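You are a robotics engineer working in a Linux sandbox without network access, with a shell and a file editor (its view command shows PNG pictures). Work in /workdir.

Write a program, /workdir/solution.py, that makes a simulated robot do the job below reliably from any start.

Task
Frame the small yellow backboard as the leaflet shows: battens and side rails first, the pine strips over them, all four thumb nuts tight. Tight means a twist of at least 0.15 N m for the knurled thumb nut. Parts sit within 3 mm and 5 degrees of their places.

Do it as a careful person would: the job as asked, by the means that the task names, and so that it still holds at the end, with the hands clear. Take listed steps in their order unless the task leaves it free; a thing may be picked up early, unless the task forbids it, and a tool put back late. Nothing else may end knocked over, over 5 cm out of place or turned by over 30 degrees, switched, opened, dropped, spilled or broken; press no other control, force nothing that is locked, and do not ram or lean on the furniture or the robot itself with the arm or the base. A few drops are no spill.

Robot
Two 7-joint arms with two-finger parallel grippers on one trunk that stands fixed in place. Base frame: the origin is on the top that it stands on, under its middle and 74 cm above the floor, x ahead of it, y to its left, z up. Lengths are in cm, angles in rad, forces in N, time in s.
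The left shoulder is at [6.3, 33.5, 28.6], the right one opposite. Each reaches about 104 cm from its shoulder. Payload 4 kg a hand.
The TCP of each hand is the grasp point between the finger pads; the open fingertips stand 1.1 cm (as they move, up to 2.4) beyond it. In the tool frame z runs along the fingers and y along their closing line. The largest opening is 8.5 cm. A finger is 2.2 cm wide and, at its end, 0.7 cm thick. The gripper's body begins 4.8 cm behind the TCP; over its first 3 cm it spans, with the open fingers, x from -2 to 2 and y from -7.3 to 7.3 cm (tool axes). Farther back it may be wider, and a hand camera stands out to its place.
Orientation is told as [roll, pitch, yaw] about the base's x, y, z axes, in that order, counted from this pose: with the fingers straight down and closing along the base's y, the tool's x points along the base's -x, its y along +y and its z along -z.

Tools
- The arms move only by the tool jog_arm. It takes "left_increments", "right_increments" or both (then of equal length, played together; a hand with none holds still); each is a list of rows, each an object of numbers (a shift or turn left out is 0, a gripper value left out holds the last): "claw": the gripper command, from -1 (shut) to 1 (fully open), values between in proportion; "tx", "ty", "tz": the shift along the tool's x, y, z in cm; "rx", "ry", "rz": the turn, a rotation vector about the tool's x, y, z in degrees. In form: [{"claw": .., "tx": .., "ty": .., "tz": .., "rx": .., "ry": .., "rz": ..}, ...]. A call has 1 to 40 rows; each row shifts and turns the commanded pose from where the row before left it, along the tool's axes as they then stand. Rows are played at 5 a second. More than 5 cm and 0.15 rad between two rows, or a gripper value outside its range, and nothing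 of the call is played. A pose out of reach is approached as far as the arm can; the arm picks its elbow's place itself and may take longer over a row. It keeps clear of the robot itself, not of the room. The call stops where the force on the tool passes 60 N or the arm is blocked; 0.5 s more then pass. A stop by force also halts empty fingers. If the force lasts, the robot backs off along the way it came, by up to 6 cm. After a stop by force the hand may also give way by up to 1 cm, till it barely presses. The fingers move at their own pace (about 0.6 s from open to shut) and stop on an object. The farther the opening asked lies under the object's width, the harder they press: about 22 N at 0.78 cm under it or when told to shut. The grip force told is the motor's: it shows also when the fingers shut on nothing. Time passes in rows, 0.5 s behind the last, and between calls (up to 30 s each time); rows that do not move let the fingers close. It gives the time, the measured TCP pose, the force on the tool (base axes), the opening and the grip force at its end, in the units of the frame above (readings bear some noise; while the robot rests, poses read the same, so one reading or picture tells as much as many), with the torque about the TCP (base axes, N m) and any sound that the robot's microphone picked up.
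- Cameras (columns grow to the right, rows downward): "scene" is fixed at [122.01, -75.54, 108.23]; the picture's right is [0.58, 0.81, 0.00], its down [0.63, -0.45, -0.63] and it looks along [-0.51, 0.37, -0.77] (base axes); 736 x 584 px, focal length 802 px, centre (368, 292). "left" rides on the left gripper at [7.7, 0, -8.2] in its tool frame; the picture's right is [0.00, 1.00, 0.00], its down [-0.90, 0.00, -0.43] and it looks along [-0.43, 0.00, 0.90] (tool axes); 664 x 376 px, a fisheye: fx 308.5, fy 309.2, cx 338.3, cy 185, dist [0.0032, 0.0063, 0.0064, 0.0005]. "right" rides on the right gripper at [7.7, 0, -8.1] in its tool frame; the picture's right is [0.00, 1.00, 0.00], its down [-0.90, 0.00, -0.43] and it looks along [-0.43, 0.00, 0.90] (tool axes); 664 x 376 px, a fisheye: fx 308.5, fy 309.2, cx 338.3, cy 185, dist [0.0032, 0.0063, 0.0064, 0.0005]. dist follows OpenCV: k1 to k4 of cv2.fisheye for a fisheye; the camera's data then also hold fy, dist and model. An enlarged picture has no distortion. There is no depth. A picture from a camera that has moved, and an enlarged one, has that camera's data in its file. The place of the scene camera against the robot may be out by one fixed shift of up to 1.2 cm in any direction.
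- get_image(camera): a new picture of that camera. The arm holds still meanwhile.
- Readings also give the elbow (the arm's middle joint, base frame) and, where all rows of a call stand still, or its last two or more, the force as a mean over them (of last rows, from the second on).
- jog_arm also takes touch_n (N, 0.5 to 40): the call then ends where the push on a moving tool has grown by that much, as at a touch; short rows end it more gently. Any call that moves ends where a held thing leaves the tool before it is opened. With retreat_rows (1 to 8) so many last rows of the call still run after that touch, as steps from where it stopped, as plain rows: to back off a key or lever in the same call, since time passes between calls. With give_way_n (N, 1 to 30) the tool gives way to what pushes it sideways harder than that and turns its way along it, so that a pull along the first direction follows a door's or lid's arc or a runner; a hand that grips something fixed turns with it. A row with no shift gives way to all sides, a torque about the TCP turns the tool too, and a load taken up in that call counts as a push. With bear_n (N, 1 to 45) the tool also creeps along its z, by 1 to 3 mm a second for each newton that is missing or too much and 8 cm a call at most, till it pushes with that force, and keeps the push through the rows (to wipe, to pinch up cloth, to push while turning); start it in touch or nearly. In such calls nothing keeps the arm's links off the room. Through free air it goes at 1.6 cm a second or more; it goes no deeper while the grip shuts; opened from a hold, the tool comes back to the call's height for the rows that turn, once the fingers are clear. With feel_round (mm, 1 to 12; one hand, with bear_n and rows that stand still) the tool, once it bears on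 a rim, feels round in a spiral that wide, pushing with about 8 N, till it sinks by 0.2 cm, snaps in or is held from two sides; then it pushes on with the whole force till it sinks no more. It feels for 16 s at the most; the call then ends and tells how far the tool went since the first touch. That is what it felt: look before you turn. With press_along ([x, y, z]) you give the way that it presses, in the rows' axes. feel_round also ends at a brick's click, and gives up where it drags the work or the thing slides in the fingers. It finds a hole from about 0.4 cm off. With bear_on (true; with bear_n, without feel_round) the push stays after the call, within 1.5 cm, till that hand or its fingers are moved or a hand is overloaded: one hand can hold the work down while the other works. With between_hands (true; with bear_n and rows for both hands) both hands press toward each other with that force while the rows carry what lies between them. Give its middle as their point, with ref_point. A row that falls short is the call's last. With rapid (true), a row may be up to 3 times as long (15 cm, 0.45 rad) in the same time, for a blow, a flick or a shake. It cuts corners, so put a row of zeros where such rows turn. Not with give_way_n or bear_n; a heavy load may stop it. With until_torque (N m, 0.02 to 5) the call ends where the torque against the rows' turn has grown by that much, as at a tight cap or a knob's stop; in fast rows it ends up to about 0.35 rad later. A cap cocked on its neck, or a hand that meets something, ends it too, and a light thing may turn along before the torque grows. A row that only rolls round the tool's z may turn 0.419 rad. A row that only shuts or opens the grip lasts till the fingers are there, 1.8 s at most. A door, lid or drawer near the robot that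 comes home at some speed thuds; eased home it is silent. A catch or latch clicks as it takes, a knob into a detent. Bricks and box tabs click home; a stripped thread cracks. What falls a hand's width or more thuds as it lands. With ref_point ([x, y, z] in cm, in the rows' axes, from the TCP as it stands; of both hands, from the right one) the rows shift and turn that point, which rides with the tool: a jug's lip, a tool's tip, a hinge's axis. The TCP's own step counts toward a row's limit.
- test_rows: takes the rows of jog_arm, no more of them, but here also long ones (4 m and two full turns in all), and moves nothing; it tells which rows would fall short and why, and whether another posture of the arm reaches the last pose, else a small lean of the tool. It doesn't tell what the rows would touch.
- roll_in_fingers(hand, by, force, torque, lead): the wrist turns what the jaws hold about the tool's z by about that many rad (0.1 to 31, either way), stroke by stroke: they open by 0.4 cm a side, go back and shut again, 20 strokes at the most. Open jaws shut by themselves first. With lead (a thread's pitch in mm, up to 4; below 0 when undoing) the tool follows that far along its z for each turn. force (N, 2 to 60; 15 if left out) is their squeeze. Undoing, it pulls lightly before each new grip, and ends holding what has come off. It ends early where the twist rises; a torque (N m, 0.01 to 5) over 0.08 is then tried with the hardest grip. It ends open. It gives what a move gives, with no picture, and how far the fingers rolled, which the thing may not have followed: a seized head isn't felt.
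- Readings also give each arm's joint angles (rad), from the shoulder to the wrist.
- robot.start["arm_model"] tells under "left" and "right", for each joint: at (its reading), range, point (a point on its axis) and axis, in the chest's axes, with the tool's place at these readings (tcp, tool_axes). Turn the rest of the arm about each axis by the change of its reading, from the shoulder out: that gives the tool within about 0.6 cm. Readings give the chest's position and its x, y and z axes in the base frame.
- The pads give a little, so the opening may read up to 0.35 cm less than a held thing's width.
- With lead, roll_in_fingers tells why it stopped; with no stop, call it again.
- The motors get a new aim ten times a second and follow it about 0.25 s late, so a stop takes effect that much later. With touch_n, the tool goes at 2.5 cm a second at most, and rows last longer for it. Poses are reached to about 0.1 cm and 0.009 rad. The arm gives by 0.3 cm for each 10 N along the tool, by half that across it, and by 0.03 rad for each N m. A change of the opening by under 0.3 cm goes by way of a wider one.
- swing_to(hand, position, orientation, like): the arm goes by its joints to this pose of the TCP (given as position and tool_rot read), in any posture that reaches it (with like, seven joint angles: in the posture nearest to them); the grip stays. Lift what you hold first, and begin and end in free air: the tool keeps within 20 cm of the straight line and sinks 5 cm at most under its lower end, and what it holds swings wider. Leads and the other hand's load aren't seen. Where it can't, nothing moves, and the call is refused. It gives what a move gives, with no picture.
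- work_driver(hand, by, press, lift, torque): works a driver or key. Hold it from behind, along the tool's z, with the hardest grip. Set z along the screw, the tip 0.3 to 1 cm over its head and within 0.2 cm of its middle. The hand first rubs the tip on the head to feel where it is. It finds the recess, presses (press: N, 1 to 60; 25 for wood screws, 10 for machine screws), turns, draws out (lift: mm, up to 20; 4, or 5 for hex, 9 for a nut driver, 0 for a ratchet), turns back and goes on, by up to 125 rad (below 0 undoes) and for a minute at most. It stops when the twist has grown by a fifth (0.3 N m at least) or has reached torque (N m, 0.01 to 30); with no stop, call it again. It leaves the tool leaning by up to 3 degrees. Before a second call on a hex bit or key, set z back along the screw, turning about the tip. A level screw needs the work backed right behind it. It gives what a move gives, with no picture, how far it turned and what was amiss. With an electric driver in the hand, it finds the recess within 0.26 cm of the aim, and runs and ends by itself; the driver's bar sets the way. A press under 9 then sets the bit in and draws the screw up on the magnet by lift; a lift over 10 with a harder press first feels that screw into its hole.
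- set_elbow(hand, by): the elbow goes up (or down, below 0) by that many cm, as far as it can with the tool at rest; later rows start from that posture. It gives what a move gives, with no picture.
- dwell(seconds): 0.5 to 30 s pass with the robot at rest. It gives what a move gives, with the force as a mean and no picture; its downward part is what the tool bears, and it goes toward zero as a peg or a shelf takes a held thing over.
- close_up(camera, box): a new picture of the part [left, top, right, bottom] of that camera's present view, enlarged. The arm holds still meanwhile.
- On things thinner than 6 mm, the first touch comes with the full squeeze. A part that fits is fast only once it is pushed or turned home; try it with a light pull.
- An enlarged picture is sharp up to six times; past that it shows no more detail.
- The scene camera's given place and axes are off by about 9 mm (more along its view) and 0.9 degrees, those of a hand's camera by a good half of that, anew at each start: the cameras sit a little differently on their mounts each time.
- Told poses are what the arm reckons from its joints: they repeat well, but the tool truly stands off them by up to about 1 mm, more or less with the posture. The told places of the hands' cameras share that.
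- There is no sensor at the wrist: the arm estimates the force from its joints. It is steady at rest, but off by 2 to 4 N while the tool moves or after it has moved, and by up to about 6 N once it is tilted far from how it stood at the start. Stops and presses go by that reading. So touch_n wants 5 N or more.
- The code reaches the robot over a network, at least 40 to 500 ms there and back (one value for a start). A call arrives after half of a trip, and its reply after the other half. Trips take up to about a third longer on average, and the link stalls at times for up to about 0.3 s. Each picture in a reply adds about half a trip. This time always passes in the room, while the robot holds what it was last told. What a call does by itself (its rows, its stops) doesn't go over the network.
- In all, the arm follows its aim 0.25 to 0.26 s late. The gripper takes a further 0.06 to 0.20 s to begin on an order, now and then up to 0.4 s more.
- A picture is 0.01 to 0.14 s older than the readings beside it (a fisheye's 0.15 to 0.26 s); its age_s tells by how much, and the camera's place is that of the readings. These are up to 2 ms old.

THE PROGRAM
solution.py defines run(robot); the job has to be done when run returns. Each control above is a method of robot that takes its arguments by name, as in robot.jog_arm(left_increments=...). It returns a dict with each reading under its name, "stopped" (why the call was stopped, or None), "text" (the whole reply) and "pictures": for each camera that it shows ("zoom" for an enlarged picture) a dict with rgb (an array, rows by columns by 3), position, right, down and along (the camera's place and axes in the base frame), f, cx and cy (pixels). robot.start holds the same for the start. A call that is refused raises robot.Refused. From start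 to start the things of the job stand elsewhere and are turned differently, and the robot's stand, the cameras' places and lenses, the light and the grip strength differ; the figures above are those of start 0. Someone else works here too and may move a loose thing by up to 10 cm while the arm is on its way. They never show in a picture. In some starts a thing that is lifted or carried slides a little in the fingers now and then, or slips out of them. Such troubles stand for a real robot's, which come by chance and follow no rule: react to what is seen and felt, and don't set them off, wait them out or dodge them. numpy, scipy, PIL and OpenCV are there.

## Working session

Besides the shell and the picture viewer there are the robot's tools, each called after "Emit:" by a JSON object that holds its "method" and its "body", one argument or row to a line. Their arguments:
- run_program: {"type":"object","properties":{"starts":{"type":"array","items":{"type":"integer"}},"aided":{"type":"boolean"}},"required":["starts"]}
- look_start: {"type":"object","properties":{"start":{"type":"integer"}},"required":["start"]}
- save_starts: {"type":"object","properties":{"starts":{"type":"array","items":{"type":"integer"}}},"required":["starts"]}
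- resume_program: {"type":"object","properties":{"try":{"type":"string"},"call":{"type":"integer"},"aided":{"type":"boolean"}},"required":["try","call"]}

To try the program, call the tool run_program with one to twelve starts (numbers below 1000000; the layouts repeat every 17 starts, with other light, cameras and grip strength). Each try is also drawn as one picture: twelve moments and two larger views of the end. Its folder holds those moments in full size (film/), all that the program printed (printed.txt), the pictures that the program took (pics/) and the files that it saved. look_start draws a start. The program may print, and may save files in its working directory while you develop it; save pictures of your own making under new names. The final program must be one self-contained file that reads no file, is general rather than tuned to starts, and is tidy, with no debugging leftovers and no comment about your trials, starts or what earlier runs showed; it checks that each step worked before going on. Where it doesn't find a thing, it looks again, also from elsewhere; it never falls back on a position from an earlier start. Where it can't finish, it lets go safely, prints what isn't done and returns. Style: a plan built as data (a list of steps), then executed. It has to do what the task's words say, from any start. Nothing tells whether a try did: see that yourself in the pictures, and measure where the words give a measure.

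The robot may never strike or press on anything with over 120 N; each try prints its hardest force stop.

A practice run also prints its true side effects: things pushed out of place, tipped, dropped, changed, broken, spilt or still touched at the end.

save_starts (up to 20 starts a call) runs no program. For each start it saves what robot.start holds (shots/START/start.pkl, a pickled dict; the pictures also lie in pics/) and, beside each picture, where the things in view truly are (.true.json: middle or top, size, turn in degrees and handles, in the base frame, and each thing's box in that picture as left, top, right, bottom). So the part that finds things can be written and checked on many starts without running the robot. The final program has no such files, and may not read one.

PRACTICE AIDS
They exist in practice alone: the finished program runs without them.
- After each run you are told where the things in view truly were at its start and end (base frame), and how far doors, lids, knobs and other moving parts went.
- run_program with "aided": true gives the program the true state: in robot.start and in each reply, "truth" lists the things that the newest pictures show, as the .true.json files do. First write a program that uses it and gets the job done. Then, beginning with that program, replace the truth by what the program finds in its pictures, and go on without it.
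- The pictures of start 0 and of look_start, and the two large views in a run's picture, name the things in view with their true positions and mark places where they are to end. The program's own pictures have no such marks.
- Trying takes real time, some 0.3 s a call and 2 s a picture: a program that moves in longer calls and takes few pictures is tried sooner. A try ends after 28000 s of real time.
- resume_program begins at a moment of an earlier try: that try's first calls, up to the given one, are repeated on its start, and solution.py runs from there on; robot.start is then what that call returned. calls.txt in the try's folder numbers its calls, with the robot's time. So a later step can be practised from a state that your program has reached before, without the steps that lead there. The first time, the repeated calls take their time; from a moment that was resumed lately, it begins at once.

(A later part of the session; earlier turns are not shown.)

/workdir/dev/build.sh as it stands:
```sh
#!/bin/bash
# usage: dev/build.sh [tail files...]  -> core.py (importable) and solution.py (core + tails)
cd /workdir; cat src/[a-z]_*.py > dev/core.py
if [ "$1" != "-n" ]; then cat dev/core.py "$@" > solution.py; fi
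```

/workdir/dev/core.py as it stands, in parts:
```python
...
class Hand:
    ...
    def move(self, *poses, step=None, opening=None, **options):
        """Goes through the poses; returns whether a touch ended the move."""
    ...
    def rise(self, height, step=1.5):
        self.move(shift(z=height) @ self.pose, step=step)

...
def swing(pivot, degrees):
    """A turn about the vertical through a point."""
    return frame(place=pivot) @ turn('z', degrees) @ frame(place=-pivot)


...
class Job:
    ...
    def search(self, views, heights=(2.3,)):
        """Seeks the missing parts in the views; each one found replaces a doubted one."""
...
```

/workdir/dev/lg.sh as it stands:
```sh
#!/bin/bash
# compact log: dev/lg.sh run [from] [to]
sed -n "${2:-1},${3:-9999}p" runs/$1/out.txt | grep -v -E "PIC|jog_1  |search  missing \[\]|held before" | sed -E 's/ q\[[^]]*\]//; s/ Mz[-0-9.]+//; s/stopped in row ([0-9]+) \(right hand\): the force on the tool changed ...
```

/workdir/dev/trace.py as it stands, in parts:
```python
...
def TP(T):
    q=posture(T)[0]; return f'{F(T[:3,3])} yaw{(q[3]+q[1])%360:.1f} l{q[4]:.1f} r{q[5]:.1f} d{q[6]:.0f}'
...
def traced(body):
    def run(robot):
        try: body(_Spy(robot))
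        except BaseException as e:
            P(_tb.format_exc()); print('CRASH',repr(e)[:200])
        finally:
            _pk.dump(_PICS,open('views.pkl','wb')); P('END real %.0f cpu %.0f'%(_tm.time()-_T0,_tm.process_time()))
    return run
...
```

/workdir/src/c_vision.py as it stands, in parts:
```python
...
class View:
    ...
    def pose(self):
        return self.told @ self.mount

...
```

```bash
cd /workdir && for r in runs/02[4-7]_* runs/01[5-9]_* runs/02[0-2]_*; do [ -f $r/out.txt ] || continue; awk -v r=$r '/=== STEP/{nut=($0~/nut/)} /line_up/{lu=$2} nut&&/bear_n/{print r, lu, $0}' $r/out.txt | sed -E 's/ q\[[^]]*\]//; s/ yaw[^F]*F/ F/; s/\/[0-9]+ / /; s/runs.//' | cut -c1-330; done > /tmp/nb.txt; wc -l /tmp/nb.txt; grep -B1 feel_round /tmp/nb.txt | head -70
```

```text
281 /tmp/nb.txt
024_start1014 [65.01,-23.43,7.49]    #384 jog_6 {'bear_n': 5.0} [65.01,-23.47,8.54] F[-2.,-2.,0.] Mz0.02 o2.30 t620 
024_start1014 [65.01,-23.43,7.49]    #385 jog_5 {'bear_n': 8.0, 'feel_round': 3.0} [64.92,-23.56,7.94] F[1.,-8.,10.] Mz-0.13 o2.30 t637 the right tool went since the first touch: [-0.12, -0.11, -0.12]
--
024_start302 [39.29,-3.43,7.35]    #330 jog_6 {'bear_n': 5.0} [39.32,-3.37,8.65] F[2.,0.,3.] Mz-0.17 o2.45 t530 
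024_start302 [39.29,-3.43,7.35]    #331 jog_5 {'bear_n': 8.0, 'feel_round': 3.0} [39.6,-3.39,7.69] F[-1.,4.,5.] Mz-0.37 o2.35 t548 the right tool went since the first touch: [0.32, -0.02, -0.21]
--
024_start302 [40.54,-20.99,7.4]    #441 jog_6 {'bear_n': 5.0} [40.52,-21.01,8.5] F[0.,1.,2.] Mz0.02 o2.31 t728 
024_start302 [40.54,-20.99,7.4]    #442 jog_5 {'bear_n': 8.0, 'feel_round': 3.0} [40.27,-20.91,7.91] F[1.,-7.,12.] Mz0.00 o2.31 t746 the right tool went since the first touch: [-0.31, 0.1, -0.11]
--
024_start304 [40.34,-21.63,7.4]    #364 jog_6 {'bear_n': 5.0} [40.31,-21.63,8.53] F[0.,0.,2.] Mz0.16 o2.32 t606 
024_start304 [40.34,-21.63,7.4]    #365 jog_5 {'bear_n': 8.0, 'feel_round': 3.0} [40.,-21.87,7.85] F[5.,-6.,7.] Mz0.06 o2.32 t623 the right tool went since the first touch: [-0.33, -0.24, -0.14]
024_start304 [65.44,-21.95,7.56]    #396 jog_6 {'bear_n': 5.0} [65.49,-21.96,8.59] F[0.,-1.,2.] Mz0.11 o2.39 t679 
024_start304 [65.44,-21.95,7.56]    #397 jog_5 {'bear_n': 8.0, 'feel_round': 3.0} [65.46,-22.15,8.03] F[4.,3.,5.] Mz0.24 o2.32 t696 the right tool went since the first touch: [-0.06, -0.17, -0.13]
--
027_start310 [39.29,-3.68,7.31]    #298 jog_6 {'bear_n': 5.0} [39.27,-3.71,8.4] F[1.,-1.,1.] Mz0.00 o2.32 t462 
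027_start310 [39.29,-3.68,7.31]    #299 jog_5 {'bear_n': 8.0, 'feel_round': 3.0} [39.17,-3.99,7.8] F[5.,-4.,9.] Mz0.09 o2.32 t479 the right tool went since the first touch: [-0.11, -0.32, -0.16]
--
027_start310 [39.43,-21.56,7.3]    #360 jog_6 {'bear_n': 5.0} [39.45,-21.54,8.43] F[1.,-1.,2.] Mz0.03 o2.39 t584 
027_start310 [39.43,-21.56,7.3]    #361 jog_5 {'bear_n': 8.0, 'feel_round': 3.0} [39.51,-21.62,7.64] F[6.,3.,6.] Mz-0.10 o2.37 t601 the right tool went since the first touch: [0.03, -0.06, -0.31]
--
027_start321 [40.29,-21.75,7.36]    #397 jog_6 {'bear_n': 5.0} [40.32,-21.74,8.44] F[0.,0.,1.] Mz0.01 o2.31 t748 
027_start321 [40.29,-21.75,7.36]    #398 jog_5 {'bear_n': 8.0, 'feel_round': 3.0} [40.01,-21.66,7.83] F[0.,-5.,10.] Mz0.01 o2.31 t766 the right tool went since the first touch: [-0.32, 0.11, -0.15]
--
019_start238 [40.51,-20.8,7.46]    #294 jog_6 {'bear_n': 5.0} [40.48,-20.77,8.52] F[-1.,0.,1.] Mz-0.12 o2.32 t462 
019_start238 [40.51,-20.8,7.46]    #295 jog_5 {'bear_n': 8.0, 'feel_round': 3.0} [39.87,-20.31,7.98] F[-6.,-3.,11.] Mz0.04 o2.32 t472 the right tool went since the first touch: [-0.66, 0.51, -0.07]
--
019_start239 [39.5,-3.98,7.53]    #271 jog_6 {'bear_n': 5.0} [39.5,-4.03,8.56] F[2.,0.,1.] Mz-0.07 o2.33 t418 
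019_start239 [39.5,-3.98,7.53]    #272 jog_5 {'bear_n': 8.0, 'feel_round': 3.0} [39.26,-3.81,8.02] F[-2.,-6.,11.] Mz-0.16 o2.33 t435 the right tool went since the first touch: [-0.23, 0.19, -0.12]
--
019_start239 [38.75,-21.19,7.37]    #329 jog_6 {'bear_n': 5.0} [38.82,-21.23,8.6] F[-1.,0.,2.] Mz0.00 o2.33 t535 
019_start239 [38.75,-21.19,7.37]    #330 jog_5 {'bear_n': 8.0, 'feel_round': 3.0} [38.6,-21.45,7.85] F[8.,-1.,8.] Mz-0.18 o2.33 t553 the right tool went since the first touch: [-0.17, -0.28, -0.12]
--
019_start253 [40.48,-21.7,7.43]    #354 jog_6 {'bear_n': 5.0} [40.51,-21.62,8.61] F[-1.,1.,2.] Mz-0.03 o2.31 t545 
019_start253 [40.48,-21.7,7.43]    #355 jog_5 {'bear_n': 8.0, 'feel_round': 3.0} [40.13,-20.9,7.94] F[-8.,-3.,10.] Mz0.18 o2.31 t555 the right tool went since the first touch: [-0.34, 0.75, -0.09]
--
020_start264 [39.36,-3.07,7.47]    #532 jog_6 {'bear_n': 5.0} [39.42,-3.,8.54] F[0.,-1.,2.] Mz0.06 o2.32 t826 
020_start264 [39.36,-3.07,7.47]    #533 jog_5 {'bear_n': 8.0, 'feel_round': 3.0} [39.34,-3.04,7.95] F[3.,-3.,10.] Mz0.05 o2.32 t844 the right tool went since the first touch: [-0.07, -0.03, -0.1]
--
020_start264 [38.58,-20.59,7.35]    #637 jog_6 {'bear_n': 5.0} [38.59,-20.58,8.51] F[0.,0.,1.] Mz-0.12 o2.39 t1312 
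020_start264 [38.58,-20.59,7.35]    #638 jog_5 {'bear_n': 8.0, 'feel_round': 3.0} [38.27,-20.37,7.77] F[-3.,-6.,11.] Mz0.08 o2.28 t1330 the right tool went since the first touch: [-0.35, 0.22, -0.14]
--
020_start266 [65.15,-5.51,7.3]    #327 jog_6 {'bear_n': 5.0} [65.17,-5.47,8.5] F[-1.,0.,5.] Mz0.31 o2.45 t753 
020_start266 [65.15,-5.51,7.3]    #328 jog_5 {'bear_n': 8.0, 'feel_round': 3.0} [64.83,-5.43,7.95] F[1.,0.,1.] Mz0.13 o2.31 t757 the right tool went since the first touch: [-0.37, 0.03, -0.57] | stopped in row 5 (right hand): it sank and bears again, or is held from two sides; the commanded pose is now the measured one
--
020_start268 [38.96,-21.62,7.33]    #401 jog_6 {'bear_n': 5.0} [38.93,-21.62,8.44] F[2.,0.,1.] Mz0.07 o2.37 t906 
020_start268 [38.96,-21.62,7.33]    #402 jog_5 {'bear_n': 8.0, 'feel_round': 3.0} [38.59,-21.46,7.76] F[6.,-4.,8.] Mz0.10 o2.32 t923 the right tool went since the first touch: [-0.32, 0.19, -0.11]
--
020_start269 [40.9,-4.36,7.44]    #374 jog_6 {'bear_n': 5.0} [40.92,-4.38,8.55] F[0.,-2.,2.] Mz0.30 o2.50 t625 
020_start269 [40.9,-4.36,7.44]    #375 jog_5 {'bear_n': 8.0, 'feel_round': 3.0} [40.86,-4.42,7.91] F[5.,1.,9.] Mz0.16 o2.30 t643 the right tool went since the first touch: [-0.06, -0.09, -0.13]
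020_start269 [66.35,-4.84,7.25]    #408 jog_6 {'bear_n': 5.0} [66.36,-4.85,8.32] F[0.,0.,3.] Mz0.17 o2.46 t851 
020_start269 [66.35,-4.84,7.25]    #409 jog_5 {'bear_n': 8.0, 'feel_round': 3.0} [66.13,-4.87,7.83] F[3.,0.,9.] Mz0.05 o2.30 t869 the right tool went since the first touch: [-0.25, -0.02, -0.14]
020_start269 [40.26,-22.27,7.49]    #604 jog_6 {'bear_n': 5.0} [40.28,-22.27,8.8] F[-1.,-3.,1.] Mz0.17 o2.50 t1422 
020_start269 [40.26,-22.27,7.49]    #605 jog_5 {'bear_n': 8.0, 'feel_round': 3.0} [40.85,-21.84,7.93] F[-3.,3.,7.] Mz-0.09 o2.42 t1432 the right tool went since the first touch: [0.61, 0.4, -0.07]
020_start269 [66.14,-21.42,7.53]    #685 jog_6 {'bear_n': 5.0} [66.14,-21.38,8.63] F[-2.,-2.,3.] Mz0.28 o2.30 t1756 
020_start269 [66.14,-21.42,7.53]    #686 jog_5 {'bear_n': 8.0, 'feel_round': 3.0} [66.1,-21.81,8.07] F[4.,-4.,6.] Mz0.10 o2.30 t1773 the right tool went since the first touch: [-0.09, -0.41, -0.14]
--
020_start271 [39.44,-3.33,7.47]    #603 jog_6 {'bear_n': 5.0} [39.46,-3.29,8.59] F[-2.,0.,5.] Mz0.12 o2.48 t1374 
020_start271 [39.44,-3.33,7.47]    #604 jog_5 {'bear_n': 8.0, 'feel_round': 3.0} [39.45,-3.29,8.28] F[0.,-2.,8.] Mz0.29 o2.48 t1392 the right tool went since the first touch: [-0.01, 0.0, -0.3]
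020_start271 [39.33,-3.32,7.24]    #671 jog_6 {'bear_n': 5.0} [39.33,-3.25,8.4] F[0.,-1.,4.] Mz0.21 o2.48 t1603 
020_start271 [39.33,-3.32,7.24]    #672 jog_5 {'bear_n': 8.0, 'feel_round': 3.0} [40.26,-3.23,8.25] F[3.,6.,7.] Mz0.20 o2.43 t1620 the right tool went since the first touch: [0.93, 0.02, -0.15]
020_start271 [39.25,-3.65,7.31]    #729 jog_6 {'bear_n': 5.0} [39.27,-3.69,8.53] F[-2.,1.,5.] Mz0.37 o2.48 t1752 
020_start271 [39.25,-3.65,7.31]    #730 jog_5 {'bear_n': 8.0, 'feel_round': 3.0} [39.54,-3.68,8.34] F[-1.,1.,7.] Mz0.10 o2.48 t1769 the right tool went since the first touch: [0.26, 0.0, -0.17]
--
022_start274 [39.44,-2.53,7.42]    #270 jog_6 {'bear_n': 5.0} [39.44,-2.54,8.6] F[-2.,2.,1.] Mz-0.09 o2.48 t469 
022_start274 [39.44,-2.53,7.42]    #271 jog_5 {'bear_n': 8.0, 'feel_round': 3.0} [39.39,-2.76,7.74] F[4.,3.,9.] Mz-0.05 o2.48 t486 the right tool went since the first touch: [-0.05, -0.28, -0.2]
--
022_start274 [39.04,-20.34,7.33]    #330 jog_6 {'bear_n': 5.0} [39.01,-20.33,8.33] F[-2.,1.,2.] Mz-0.17 o2.51 t592 
022_start274 [39.04,-20.34,7.33]    #331 jog_5 {'bear_n': 8.0, 'feel_round': 3.0} [38.68,-20.22,7.74] F[-5.,-7.,13.] Mz-0.02 o2.51 t610 the right tool went since the first touch: [-0.34, 0.1, -0.22]
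--
022_start275 [39.22,-3.74,7.34]    #257 jog_6 {'bear_n': 5.0} [39.2,-3.75,8.41] F[0.,0.,2.] Mz0.06 o2.31 t452 
```

```bash
cd /workdir && cat dev/f0.py dev/x3.py
```

```text
FULL=0
FULL=globals().get('FULL',1)
_rd=Job.run_down; _sg=Job.glance
def _short(self,step):
    if CORNERS.index((step.x,step.y))<FULL: return _rd(self,step)
    self.hand.holding=False
    self.hand.call('roll_in_fingers',hand='right',by=3,force=15,torque=TIGHT,lead=PITCH); self.hand.unwind(); self.release()
def _sight(self,step,twist):
    p,g=_sg(self,step,twist)
    if step.kind=='nut' and p is not None and CORNERS.index((step.x,step.y))>=FULL: g=0
    return p,g
Job.run_down=_short; Job.glance=_sight
PLAN=PLAN[:12+FULL]
def _measure(job):
    step=PLAN[8]; nut,_=job.sight(step); h=job.hand
    pose=upright(nut.place+(0,0,TIP-0.3)); job.travel(shift(z=2.5)@pose,4.2); h.settle(shift(z=2.5)@pose,0,0.1); h.move(pose,step=0.6)
    for grip in (0,1):
        P('MEASURE grip',grip)
        if grip: h.pinch(False)
        for d in [1]*4+[-1]*10+[-3]*5+([3]*12 if grip else []):
            h.robot.r.jog_arm(right_increments=[{'rz':d},{}]); r=h.robot.r.jog_arm(right_increments=[{},{},{}]); _N[0]+=2; h.readings.update(r)
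            print('%d:%.1f/%.2f'%(d,heading(h.pose@DOWN),r['right_moment'][2]),end=' ',file=_OUT)
        P('')
    job.release()
def _body(robot):
    job=Job(robot); job.get_ready()
    ok=all(job.see_to(step) for step in PLAN)
    if ok and FULL: _measure(job)
    job.withdraw(); print('done',len(job.done))
run=traced(_body)
```

```bash
cd /workdir && python3 - <<'E'
import re,numpy as np
a=[];b=[]
for l in open('/tmp/nb.txt'):
    v=re.findall(r'\[([-\d.,]+)\]',l)
    z0=float(v[0].split(',')[2]); z=float(v[1].split(',')[2]); F=[float(x) for x in v[2].split(',')]
    o=float(re.search(r' o([\d.]+)',l).group(1))
    (b if 'feel' in l else a).append((round(z-z0,2),F[2],o,l.split()[0],re.search(r'#\d+',l).group(0)))
g=np.array([x[0] for x in a]); print(len(a),np.histogram(g,np.arange(-.2,1.6,.1)))
print('first',sorted(a)[:6])
for lo in np.arange(.4,1.4,.1):
    s=[x for x in a if lo<=x[0]<lo+.1]
    if s: print('%.1f n=%d F mean %.1f'%(lo,len(s),np.mean([x[1] for x in s])), 'o>2.42:',sum(x[2]>2.42 for x in s))
print('feel'); 
for x in sorted(b): print(x)
E
W=260 dev/lg.sh 020_start271 | grep -n -A14 "#671" | cut -c1-250
```

```text
250 (array([ 0,  0,  0,  0,  0,  1, 13, 73, 49, 22, 18, 20, 11, 14,  2,  3,  0]), array([-0.2, -0.1,  0. ,  0.1,  0.2,  0.3,  0.4,  0.5,  0.6,  0.7,  0.8,
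        0.9,  1. ,  1.1,  1.2,  1.3,  1.4,  1.5]))
first [(-4.03, 1.0, 0.0, '016_start79', '#591'), (-4.03, 5.0, 0.0, '016_start79', '#637'), (-4.02, 6.0, 0.0, '016_start79', '#694'), (-3.99, -1.0, 0.0, '016_start79', '#561'), (-3.85, 6.0, 0.0, '024_start301', '#589'), (-3.84, 6.0, 0.0, '022_start284', '#418')]
0.4 n=13 F mean 3.5 o>2.42: 5
0.5 n=68 F mean 3.6 o>2.42: 37
0.6 n=54 F mean 4.3 o>2.42: 34
0.7 n=22 F mean 1.9 o>2.42: 16
0.8 n=16 F mean 2.3 o>2.42: 10
0.9 n=19 F mean 1.3 o>2.42: 12
1.0 n=14 F mean 1.8 o>2.42: 3
1.1 n=13 F mean 2.2 o>2.42: 6
1.2 n=3 F mean 4.0 o>2.42: 2
1.3 n=3 F mean 2.3 o>2.42: 3
feel
(0.24, 5.0, 2.42, '022_start278', '#345')
(0.31, 7.0, 2.29, '022_start275', '#335')
(0.32, 9.0, 2.48, '022_start274', '#271')
(0.34, 5.0, 2.35, '024_start302', '#331')
(0.34, 6.0, 2.37, '027_start310', '#361')
(0.41, 13.0, 2.51, '022_start274', '#331')
(0.42, 11.0, 2.28, '020_start264', '#638')
(0.43, 5.0, 2.3, '022_start278', '#407')
(0.43, 8.0, 2.32, '020_start268', '#402')
(0.44, 7.0, 2.42, '020_start269', '#605')
(0.44, 10.0, 2.3, '022_start278', '#290')
(0.45, 7.0, 2.32, '024_start304', '#365')
(0.45, 10.0, 2.3, '024_start1014', '#385')
(0.46, 12.0, 2.31, '022_start275', '#258')
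(0.47, 5.0, 2.32, '024_start304', '#397')
(0.47, 9.0, 2.3, '020_start269', '#375')
(0.47, 10.0, 2.31, '027_start321', '#398')
(0.48, 8.0, 2.33, '019_start239', '#330')
(0.48, 10.0, 2.32, '020_start264', '#533')
(0.49, 9.0, 2.32, '027_start310', '#299')
(0.49, 11.0, 2.33, '019_start239', '#272')
(0.51, 10.0, 2.31, '019_start253', '#355')
(0.51, 12.0, 2.31, '024_start302', '#442')
(0.52, 11.0, 2.32, '019_start238', '#295')
(0.54, 2.0, 2.3, '022_start278', '#440')
(0.54, 6.0, 2.3, '020_start269', '#686')
(0.58, 9.0, 2.3, '020_start269', '#409')
(0.65, 1.0, 2.31, '020_start266', '#328')
(0.81, 8.0, 2.48, '020_start271', '#604')
(1.01, 7.0, 2.43, '020_start271', '#672')
(1.03, 7.0, 2.48, '020_start271', '#730')
642:#671 jog_6 {'bear_n': 5.0} [39.33,-3.25,8.4] yaw202.2 l-0.0 r0.1 d46 F[0.,-1.,4.] o2.48 t1603 
643-#672 jog_5 {'bear_n': 8.0, 'feel_round': 3.0} [40.26,-3.23,8.25] yaw201.9 l0.4 r0.0 d46 F[3.,6.,7.] o2.43 t1620 the right tool went since the first touch: [0.93, 0.02, -0.15]
644-#673 jog_4  [39.96,-3.44,9.04] yaw201.9 l-0.0 r0.3 d47 F[-1.,0.,-2.] o2.43 t1622 
645-#674 jog_7  [37.57,-4.07,9.34] yaw201.9 l-0.3 r-0.2 d45 F[2.,1.,-2.] o2.43 t1624 
646- held [0.03,-0.12,1.72] rot[-0.1,0.3,-15.8] s0.89 handy=False
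647- !! line_up the nut has shifted in the fingers
648- !! carry_out the nut has shifted in the fingers
649-=== STEP 8 fit nut attempt 3 after call 676
650-#678 jog_12  [31.54,-3.6,4.48] yaw210.0 l-0.1 r-0.1 d40 F[0.,2.,-1.] o2.43 t1630 
651-#679 jog_4 {'touch_n': 6.0} [31.57,-3.53,3.35] yaw210.0 l-0.6 r0.1 d40 F[1.,1.,1.] o2.43 t1632 
652-#680 jog_2  [31.57,-3.53,3.24] yaw210.0 l-0.5 r0.0 d40 F[-1.,1.,0.] o3.81 t1634 
653-#681 jog_7  [31.55,-3.57,8.26] yaw210.0 l-0.4 r0.0 d41 F[-1.,2.,-2.] o3.81 t1636 
654- set down nut[31.52,-3.42,1.5] h45.8 T0 s0.91
655-#682 jog_17  [52.03,-25.97,30.05] yaw90.1 l0.1 r-0.2 d57 F[2.,3.,-2.] o8.51 t1640 
656-#683 swin {'position': [52, -26, 30], 'orientation': [0, 0, 1.5707963267948966], 'like': [0.15, 0.45, 0, 1.4, 0, 1.3, -1.7]} [52.04,-26.,30.06] yaw90.2 l-0.0 r0.3 d57 F[1.,0.,-2.] o8.51 t1643 
```

```bash
cd /workdir; W=230 dev/lg.sh 022_start278 | grep -B8 -A16 "#345" | cut -c1-230; echo ------; W=230 dev/lg.sh 020_start271 | grep -B8 -A12 "#603" | cut -c1-230
```

```text
#336 jog_2  [36.7,-35.64,2.68] yaw119.9 l0.1 r0.0 d31 F[-1.,1.,3.] o2.50 t605 
#337 jog_8  [36.71,-35.65,4.2] yaw119.8 l0.1 r0.0 d31 F[-1.,1.,-1.] o2.50 t607 
 held [0.,-0.06,2.02] rot[0.9,0.6,-60.1] s0.84 handy=True
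#340 jog_21  [37.16,-21.27,9.58] yaw179.7 l0.1 r1.1 d36 F[-1.,-1.,-1.] o2.50 t614 
 held [0.02,-0.01,2.03] rot[1.4,0.8,-60.1] s0.91 handy=True
 line_up [38.88,-21.31,7.42] yaw179.9 l0.0 r1.6 d37 vs board [38.96,-21.22,7.42]
#343 jog_5  [38.9,-21.3,8.91] yaw180.2 l0.2 r1.8 d37 F[-3.,-1.,2.] o2.50 t617 
#344 jog_6 {'bear_n': 5.0} [38.86,-21.33,8.55] yaw180.2 l0.1 r1.8 d37 F[-2.,0.,2.] o2.50 t619 
#345 jog_5 {'bear_n': 8.0, 'feel_round': 3.0} [38.99,-21.52,7.66] yaw177.4 l0.6 r1.2 d36 F[5.,2.,5.] o2.42 t636 the right tool went since the first touch: [0.12, -0.22, -0.39]
#346 jog_6  [38.48,-21.55,9.21] yaw177.3 l-0.2 r1.7 d37 F[-3.,0.,-2.] o2.42 t638 
#347 jog_7  [37.13,-21.27,9.58] yaw179.6 l0.1 r1.4 d36 F[-1.,1.,-1.] o2.42 t640 
 held [-0.06,-0.01,1.64] rot[0.7,0.7,-60.1] s0.91 handy=False
 !! line_up the nut has shifted in the fingers
 !! carry_out the nut has shifted in the fingers
=== STEP 10 fit nut attempt 1 after call 349
#351 jog_13  [33.,-21.58,4.45] yaw180.2 l-0.3 r1.1 d30 F[-1.,1.,2.] o2.42 t645 
#352 jog_4 {'touch_n': 6.0} [33.14,-21.49,3.34] yaw180.1 l-0.3 r1.1 d30 F[-2.,1.,5.] o2.42 t647 TOUCH4
#353 jog_2  [33.05,-21.43,3.33] yaw180.1 l-0.3 r1.1 d30 F[-1.,1.,4.] o3.86 t649 
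#354 jog_7  [33.14,-21.37,8.29] yaw180.1 l-0.2 r1.1 d32 F[0.,1.,-1.] o3.86 t651 
 set down nut[33.07,-21.52,1.5] h60.2 T0 s0.92
#355 jog_14  [51.92,-26.08,30.05] yaw89.8 l-0.1 r-0.1 d57 F[-2.,2.,1.] o8.50 t654 
#356 swin {'position': [52, -26, 30], 'orientation': [0, 0, 1.5707963267948966], 'like': [0.15, 0.45, 0, 1.4, 0, 1.3, -1.7]} [52.02,-26.,29.98] yaw90.2 l-0.1 r-0.1 d57 F[-1.,1.,2.] o8.50 t656 
#357 jog_4  [51.81,-13.77,26.59] yaw90.0 l0.3 r0.0 d58 F[-1.,-1.,1.] o8.50 t657 
 overlook backboard[50.88,-12.63,1.82] h1.7 T0 s0.75
#360 jog_14  [36.79,-21.82,11.93] yaw180.0 l0.1 r0.0 d36 F[-1.,1.,0.] o8.50 t665 
------
#594 jog_2  [38.1,-35.81,2.59] yaw105.3 l-0.0 r0.0 d33 F[0.,2.,0.] o2.48 t1354 
#595 jog_8  [38.05,-35.8,4.1] yaw105.3 l-0.0 r-0.1 d33 F[0.,0.,-2.] o2.48 t1357 
 held [0.01,-0.04,2.07] rot[-0.3,0.,-72.4] s0.90 handy=True
#598 jog_35  [37.79,-3.96,9.72] yaw200.2 l-0.4 r0.0 d45 F[1.,1.,-2.] o2.48 t1367 
 held [0.01,-0.04,2.08] rot[-0.4,0.6,-72.4] s0.93 handy=True
 line_up [39.44,-3.33,7.47] yaw200.3 l-0.9 r-0.1 d46 vs board [39.39,-3.4,7.47] s0.43
#601 jog_5  [39.49,-3.36,8.97] yaw200.2 l-0.7 r-0.4 d46 F[3.,1.,0.] o2.48 t1371 
#602 jog_2  [39.43,-3.34,9.07] yaw200.5 l-1.3 r0.0 d47 F[1.,2.,-1.] o2.48 t1372 
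#603 jog_6 {'bear_n': 5.0} [39.46,-3.29,8.59] yaw200.5 l-1.2 r0.0 d47 F[-2.,0.,5.] o2.48 t1374 
#604 jog_5 {'bear_n': 8.0, 'feel_round': 3.0} [39.45,-3.29,8.28] yaw199.3 l-1.1 r0.1 d47 F[0.,-2.,8.] o2.48 t1392 the right tool went since the first touch: [-0.01, 0.0, -0.3]
#605 roll {'by': 31, 'force': 15, 'torque': 0.28, 'lead': 1.0} [39.29,-3.26,8.52] yaw10.5 l1.2 r-0.1 d47 F[0.,2.,-1.] o3.71 t1454 fingers rolled: 15.882 | strokes: 6
#606 jog_8  [39.33,-3.29,8.49] yaw152.2 l-0.6 r0.7 d46 F[1.,2.,-2.] o3.71 t1457 
#607 set_ {'by': 15} [39.29,-3.29,8.47] yaw152.0 l-0.7 r0.6 d46 F[1.,1.,-1.] o3.71 t1459 
#608 jog_2  [39.24,-3.31,7.68] yaw151.9 l-0.2 r0.2 d46 F[0.,0.,-1.] o3.71 t1461 
#609 roll {'by': 31, 'force': 15, 'torque': 0.28, 'lead': 1.0} [39.19,-3.24,7.69] yaw146.2 l-0.1 r-0.1 d46 F[2.,1.,0.] o3.68 t1477 fingers rolled: 0.995 | strokes: 2 | stopped: the twist at the wrist rose to the torque asked for
#610 jog_3  [39.19,-3.28,7.73] yaw190.8 l-0.2 r-0.1 d46 F[1.,2.,-1.] o3.68 t1478 
#611 jog_2  [39.17,-3.28,7.7] yaw190.7 l-0.3 r-0.2 d46 F[2.,3.,-1.] o3.87 t1480 
#612 jog_4  [39.15,-3.26,11.72] yaw190.7 l-0.3 r-0.2 d47 F[1.,1.,-1.] o3.87 t1482 
#613 jog_7  [53.,-12.37,26.63] yaw190.8 l-0.0 r0.0 d59 F[0.,2.,-2.] o8.51 t1484 
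 overlook backboard[51.78,-12.59,1.72] h-2.3 T0 s0.79
#616 jog_8  [38.05,-3.84,11.76] yaw199.7 l0.3 r0.3 d45 F[1.,0.,1.] o8.51 t1489 
```

```bash
cd /workdir && W=230 dev/lg.sh 020_start271 | grep -B9 -A1 -E "#671|#729" | cut -c1-230; echo; W=230 dev/lg.sh 020_start271 | grep -A30 "#730" | cut -c1-200
```

```text
#662 jog_13  [37.68,-4.08,9.35] yaw201.7 l0.3 r0.1 d44 F[0.,2.,-1.] o2.48 t1590 
 held [0.06,-0.06,1.88] rot[0.2,-0.1,-15.8] s0.93 handy=True
 line_up [39.33,-3.32,7.24] yaw201.9 l-0.0 r0.1 d46 vs board [39.28,-3.35,7.24] s0.43
#665 jog_5  [39.29,-3.33,8.78] yaw202.3 l-0.4 r-0.0 d46 F[0.,1.,-1.] o2.48 t1594 
#666 jog_2  [39.27,-3.32,8.8] yaw201.8 l-0.0 r0.4 d46 F[1.,1.,0.] o2.48 t1596 
#667 jog_2  [39.36,-3.36,8.86] yaw201.9 l-0.0 r0.0 d46 F[1.,0.,0.] o2.48 t1597 
#668 jog_2  [39.38,-3.35,8.74] yaw201.8 l-0.0 r0.0 d46 F[0.,0.,0.] o2.48 t1598 
#669 jog_2  [39.29,-3.3,8.82] yaw201.8 l-0.0 r0.0 d46 F[0.,0.,-1.] o2.48 t1600 
#670 jog_2  [39.3,-3.3,8.8] yaw201.8 l-0.0 r0.0 d46 F[1.,0.,0.] o2.48 t1601 
#671 jog_6 {'bear_n': 5.0} [39.33,-3.25,8.4] yaw202.2 l-0.0 r0.1 d46 F[0.,-1.,4.] o2.48 t1603 
#672 jog_5 {'bear_n': 8.0, 'feel_round': 3.0} [40.26,-3.23,8.25] yaw201.9 l0.4 r0.0 d46 F[3.,6.,7.] o2.43 t1620 the right tool went since the first touch: [0.93, 0.02, -0.15]
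--
#719 jog_8  [31.48,-3.5,5.] yaw149.9 l0.1 r-0.1 d40 F[0.,2.,-2.] o2.48 t1735 
 held [0.06,-0.08,2.] rot[0.9,-0.2,53.8] s0.88 handy=True
#722 jog_20  [37.62,-4.31,9.55] yaw202.0 l-0.3 r1.1 d45 F[0.,3.,-2.] o2.48 t1742 
 held [0.07,-0.08,1.96] rot[1.4,0.1,53.8] s0.94 handy=True
 line_up [39.25,-3.65,7.31] yaw202.1 l-0.8 r1.2 d46 vs board [39.22,-3.66,7.31] s0.43
#725 jog_5  [39.29,-3.68,8.91] yaw202.1 l-0.7 r0.8 d46 F[1.,2.,0.] o2.48 t1746 
#726 jog_2  [39.26,-3.7,8.81] yaw202.0 l-1.1 r1.1 d46 F[0.,3.,0.] o2.48 t1747 
#727 jog_2  [39.23,-3.55,8.84] yaw202.0 l-0.8 r1.5 d46 F[-1.,2.,0.] o2.48 t1748 
#728 jog_2  [39.25,-3.66,8.89] yaw202.0 l-0.8 r1.5 d46 F[-1.,1.,-3.] o2.48 t1750 
#729 jog_6 {'bear_n': 5.0} [39.27,-3.69,8.53] yaw202.0 l-0.7 r1.5 d46 F[-2.,1.,5.] o2.48 t1752 
#730 jog_5 {'bear_n': 8.0, 'feel_round': 3.0} [39.54,-3.68,8.34] yaw201.7 l-0.7 r1.1 d46 F[-1.,1.,7.] o2.48 t1769 the right tool went since the first touch: [0.26, 0.0, -0.17]

#730 jog_5 {'bear_n': 8.0, 'feel_round': 3.0} [39.54,-3.68,8.34] yaw201.7 l-0.7 r1.1 d46 F[-1.,1.,7.] o2.48 t1769 the right tool went since the first touch: [0.26, 0.0, -0.17]
#731 jog_4  [39.45,-3.78,9.01] yaw202.2 l-0.7 r1.0 d46 F[1.,1.,-2.] o2.48 t1771 
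#732 jog_7  [37.59,-4.3,9.59] yaw202.2 l-1.1 r1.3 d45 F[1.,0.,-1.] o2.48 t1773 
 held [0.05,-0.04,1.82] rot[1.1,0.8,53.8] s0.94 handy=False
 !! line_up the nut has shifted in the fingers
 !! carry_out the nut has shifted in the fingers
=== STEP 8 fit nut attempt 4 after call 734
#736 jog_14  [33.01,-3.51,4.55] yaw210.2 l-1.1 r0.6 d41 F[3.,2.,-1.] o2.48 t1779 
#737 jog_4 {'touch_n': 6.0} [33.04,-3.49,3.37] yaw210.2 l-1.0 r0.6 d41 F[1.,0.,0.] o2.48 t1781 
#738 jog_2  [33.03,-3.5,3.36] yaw209.7 l-1.1 r0.6 d41 F[1.,1.,-1.] o3.87 t1783 
#739 jog_6  [33.06,-3.41,8.42] yaw209.7 l-1.0 r0.6 d42 F[1.,2.,-1.] o3.87 t1785 
 set down nut[33.05,-3.46,1.5] h-23.6 T0 s0.94
#740 jog_17  [52.17,-25.92,29.92] yaw90.1 l-0.2 r0.2 d57 F[0.,2.,-2.] o8.51 t1789 
#741 swin {'position': [52, -26, 30], 'orientation': [0, 0, 1.5707963267948966], 'like': [0.15, 0.45, 0, 1.4, 0, 1.3, -1.7]} [51.97,-25.96,30.] yaw90.2 l-0.2 r0.1 d57 F[1.,1.,-2.] o8.51 t1791 
#742 jog_4  [51.83,-14.16,26.47] yaw90.0 l0.3 r-0.1 d57 F[0.,1.,0.] o8.51 t1792 
 overlook backboard[51.84,-12.94,1.79] h-1.3 T0 s0.83
#745 jog_16  [37.84,-4.38,11.92] yaw200.3 l-0.2 r0.2 d45 F[1.,0.,-1.] o8.51 t1799 
 SIGHT nut[39.37,-3.75,5.58] h-1.3 T0 s0.62 gap0.19 err[0.11,0.09,0.18,0.,-0.01,0.]
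#748 jog_8  [53.04,-12.62,26.56] yaw200.2 l0.1 r-0.1 d59 F[0.,2.,-1.] o8.51 t1803 
 overlook backboard[51.83,-12.93,1.73] h-1.4 T0 s0.85
#751 jog_8  [37.87,-4.22,11.93] yaw200.2 l0.1 r0.0 d45 F[2.,1.,-1.] o8.51 t1808 
 SIGHT nut[39.36,-3.77,5.52] h-1.4 T0 s0.69 gap0.13 err[0.09,0.05,0.13,0.,0.,0.]
=== STEP 9 fit nut attempt 0 after call 753
 grasp nut[33.05,-3.46,1.5] h-23.6 T0 s0.94 -> c0.0 [33.05,-3.46,3.55] yaw210.0 l-0.0 r0.0 d40 o4.3 skew0 x-0.0
#755 jog_2  [33.05,-3.51,16.67] yaw210.2 l-0.0 r-0.1 d44 F[2.,0.,-1.] o8.51 t1812 
 recheck nut[39.76,-3.75,5.48] h-95.8 T40 s0.00; nut[33.06,-3.52,1.37] h-23.7 T0 s0.93
 grasp nut[33.06,-3.52,1.37] h-23.7 T0 s0.93 -> c0.0 [33.06,-3.52,3.42] yaw210.0 l0.0 r-0.0 d40 o4.3 skew0 x0.0
#759 set_ {'by': 15} [33.05,-3.48,16.6] yaw210.2 l-0.1 r-0.2 d44 F[2.,2.,-2.] o8.51 t1816 
#760 jog_4  [33.07,-3.49,6.4] yaw210.2 l-0.1 r-0.2 d41 F[1.,0.,0.] o4.29 t1818 
#761 jog_7 {'touch_n': 9.0} [33.07,-3.49,3.39] yaw209.7 l0.2 r0.2 d40 F[2.,2.,0.] o4.29 t1820 
#762 jog_2  [33.07,-3.48,3.41] yaw209.7 l0.2 r0.2 d40 F[2.,2.,-1.] o2.48 t1822 
```

```bash
cd /workdir && sed -n 25,135p runs/028_start1021/calls.txt | awk '{printf "%s %s %s | ", $1,$2,$4} END{print ""}'; ls runs/028_start1021/film; ls runs/028_start1021/pics | grep png | head -40 | tr '\n' ' '
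```

```text
25 63.2 test_rows | 26 65.4 jog_arm | 27 66.2 jog_arm | 28 66.3 close_up | 29 66.5 test_rows | 30 68.1 jog_arm | 31 70.2 jog_arm | 32 71.4 jog_arm | 33 73.6 jog_arm | 34 74.6 jog_arm | 35 75.4 jog_arm | 36 75.5 close_up | 37 79.6 jog_arm | 38 80.3 jog_arm | 39 80.4 close_up | 40 82.8 jog_arm | 41 83.8 jog_arm | 42 84.7 jog_arm | 43 85.7 jog_arm | 44 86.7 jog_arm | 45 87.7 jog_arm | 46 91.5 jog_arm | 47 93.3 jog_arm | 48 94.8 jog_arm | 49 96.8 jog_arm | 50 97.6 jog_arm | 51 97.7 close_up | 52 97.9 test_rows | 53 101.3 jog_arm | 54 102.1 jog_arm | 55 102.2 close_up | 56 102.4 test_rows | 57 104.1 set_elbow | 58 105.5 jog_arm | 59 107.7 jog_arm | 60 108.9 jog_arm | 61 111.1 jog_arm | 62 112.1 jog_arm | 63 112.9 jog_arm | 64 113.0 close_up | 65 117.7 jog_arm | 66 119.1 jog_arm | 67 120.9 jog_arm | 68 124.3 jog_arm | 69 127.0 swing_to | 70 128.4 jog_arm | 71 129.2 jog_arm | 72 129.3 close_up | 73 131.4 jog_arm | 74 132.2 jog_arm | 75 132.3 close_up | 76 136.1 jog_arm | 77 136.9 jog_arm | 78 137.0 close_up | 79 142.1 jog_arm | 80 142.9 jog_arm | 81 143.0 close_up | 82 146.4 jog_arm | 83 147.2 jog_arm | 84 147.3 close_up | 85 150.8 jog_arm | 86 151.6 jog_arm | 87 151.7 close_up | 88 153.9 jog_arm | 89 154.7 jog_arm | 90 154.8 close_up | 91 158.2 jog_arm | 92 159.0 jog_arm | 93 159.1 close_up | 94 161.7 jog_arm | 95 162.5 jog_arm | 96 162.6 close_up | 97 165.7 jog_arm | 98 166.4 jog_arm | 99 166.5 close_up | 100 179.7 test_rows | 101 182.5 jog_arm | 102 183.3 jog_arm | 103 183.3 close_up | 104 184.2 test_rows | 105 185.6 jog_arm | 106 187.8 jog_arm | 107 189.1 jog_arm | 108 191.3 jog_arm | 109 193.1 jog_arm | 110 194.0 jog_arm | 111 194.1 close_up | 112 195.5 test_rows | 113 199.9 jog_arm | 114 200.6 test_rows | 115 204.0 jog_arm | 116 206.0 jog_arm | 117 207.2 jog_arm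 | 118 209.2 jog_arm | 119 215.3 jog_arm | 120 217.2 swing_to | 121 218.7 jog_arm | 122 219.5 jog_arm | 123 219.6 close_up | 124 221.9 jog_arm | 125 222.7 jog_arm | 126 222.8 close_up | 127 226.6 jog_arm | 128 227.4 jog_arm | 129 227.5 close_up | 130 229.8 set_elbow | 131 234.0 jog_arm | 132 234.8 jog_arm | 133 234.9 close_up | 134 238.3 jog_arm | 135 239.1 jog_arm | 
00_0s.png
01_63s.png
02_97s.png
03_142s.png
04_215s.png
05_300s.png
06_374s.png
07_517s.png
08_854s.png
09_1136s.png
10_1345s.png
11_1544s.png
000_left.png 000_right.png 000_scene.png 007_zoom.png 011_zoom.png 015_zoom.png 018_zoom.png 022_zoom.png 025_zoom.png 029_zoom.png 034_zoom.png 044_zoom.png 047_zoom.png 063_zoom.png 068_zoom.png 078_zoom.png 088_zoom.png 092_zoom.png 095_zoom.png 099_zoom.png 102_zoom.png 106_zoom.png 109_zoom.png 113_zoom.png 116_zoom.png 119_zoom.png 124_zoom.png 133_zoom.png 147_zoom.png 150_zoom.png 154_zoom.png 158_zoom.png 162_zoom.png 165_zoom.png 168_zoom.png 171_zoom.png 175_zoom.png 178_zoom.png 183_zoom.png 193_zoom.png 
```

View /workdir/runs/028_start1021/film.png

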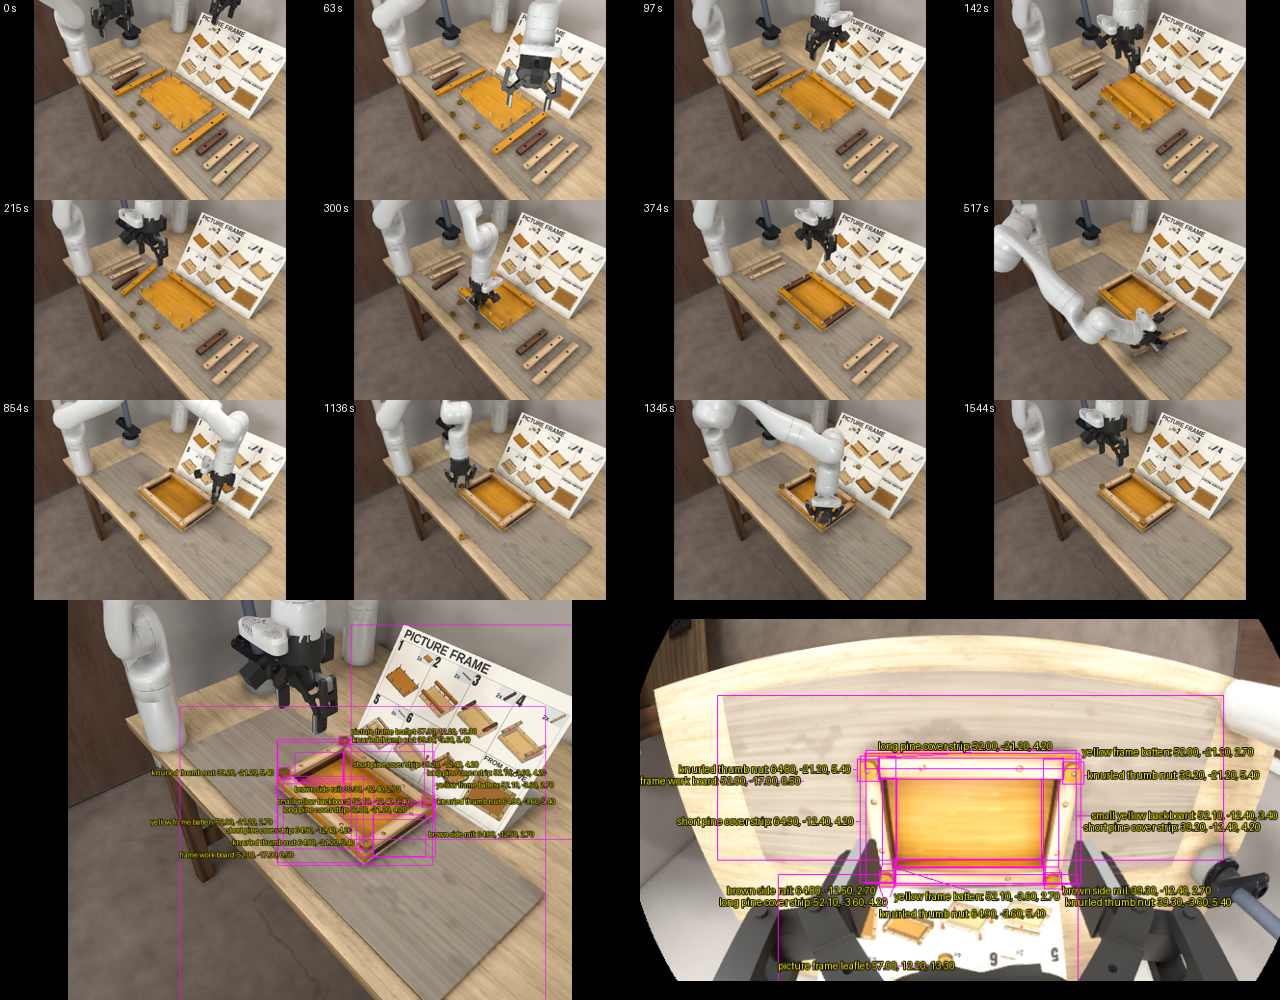

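```bash
cd /workdir
cat > dev/x7.py <<'E'
BACK=globals().get('BACK',0)
def _tr(robot,h):
    r=robot.r.get_image(camera='scene'); t=r['truth']; t=t['things'] if isinstance(t,dict) else t
    print([(x['name'][-9:],x['centre'],x.get('tilt')) for x in t if 'backboard' in x['name'] or 'nut' in x['name']])
def _body(robot):
    job=Job(robot); _JOB[0]=job; h=job.hand
    print('start',TP(h.pose),robot.start['right_ft_force'],h.opening,[l for l in robot.start['text'].split('\n') if 'went' in l or 'stop' in l])
    _tr(robot,h)
    if BACK: h.move(swing(h.pose[:3,3],BACK)@h.pose); print('turned',TP(h.pose)); _tr(robot,h)
    h.rise(1.8,step=0.5); print('risen',TP(h.pose),h.readings['right_ft_force']); _tr(robot,h)
run=traced(_body)
E
echo "BACK=0" > dev/f1.py; dev/build.sh dev/trace.py dev/f1.py dev/x7.py
```

```text
(no output)
```

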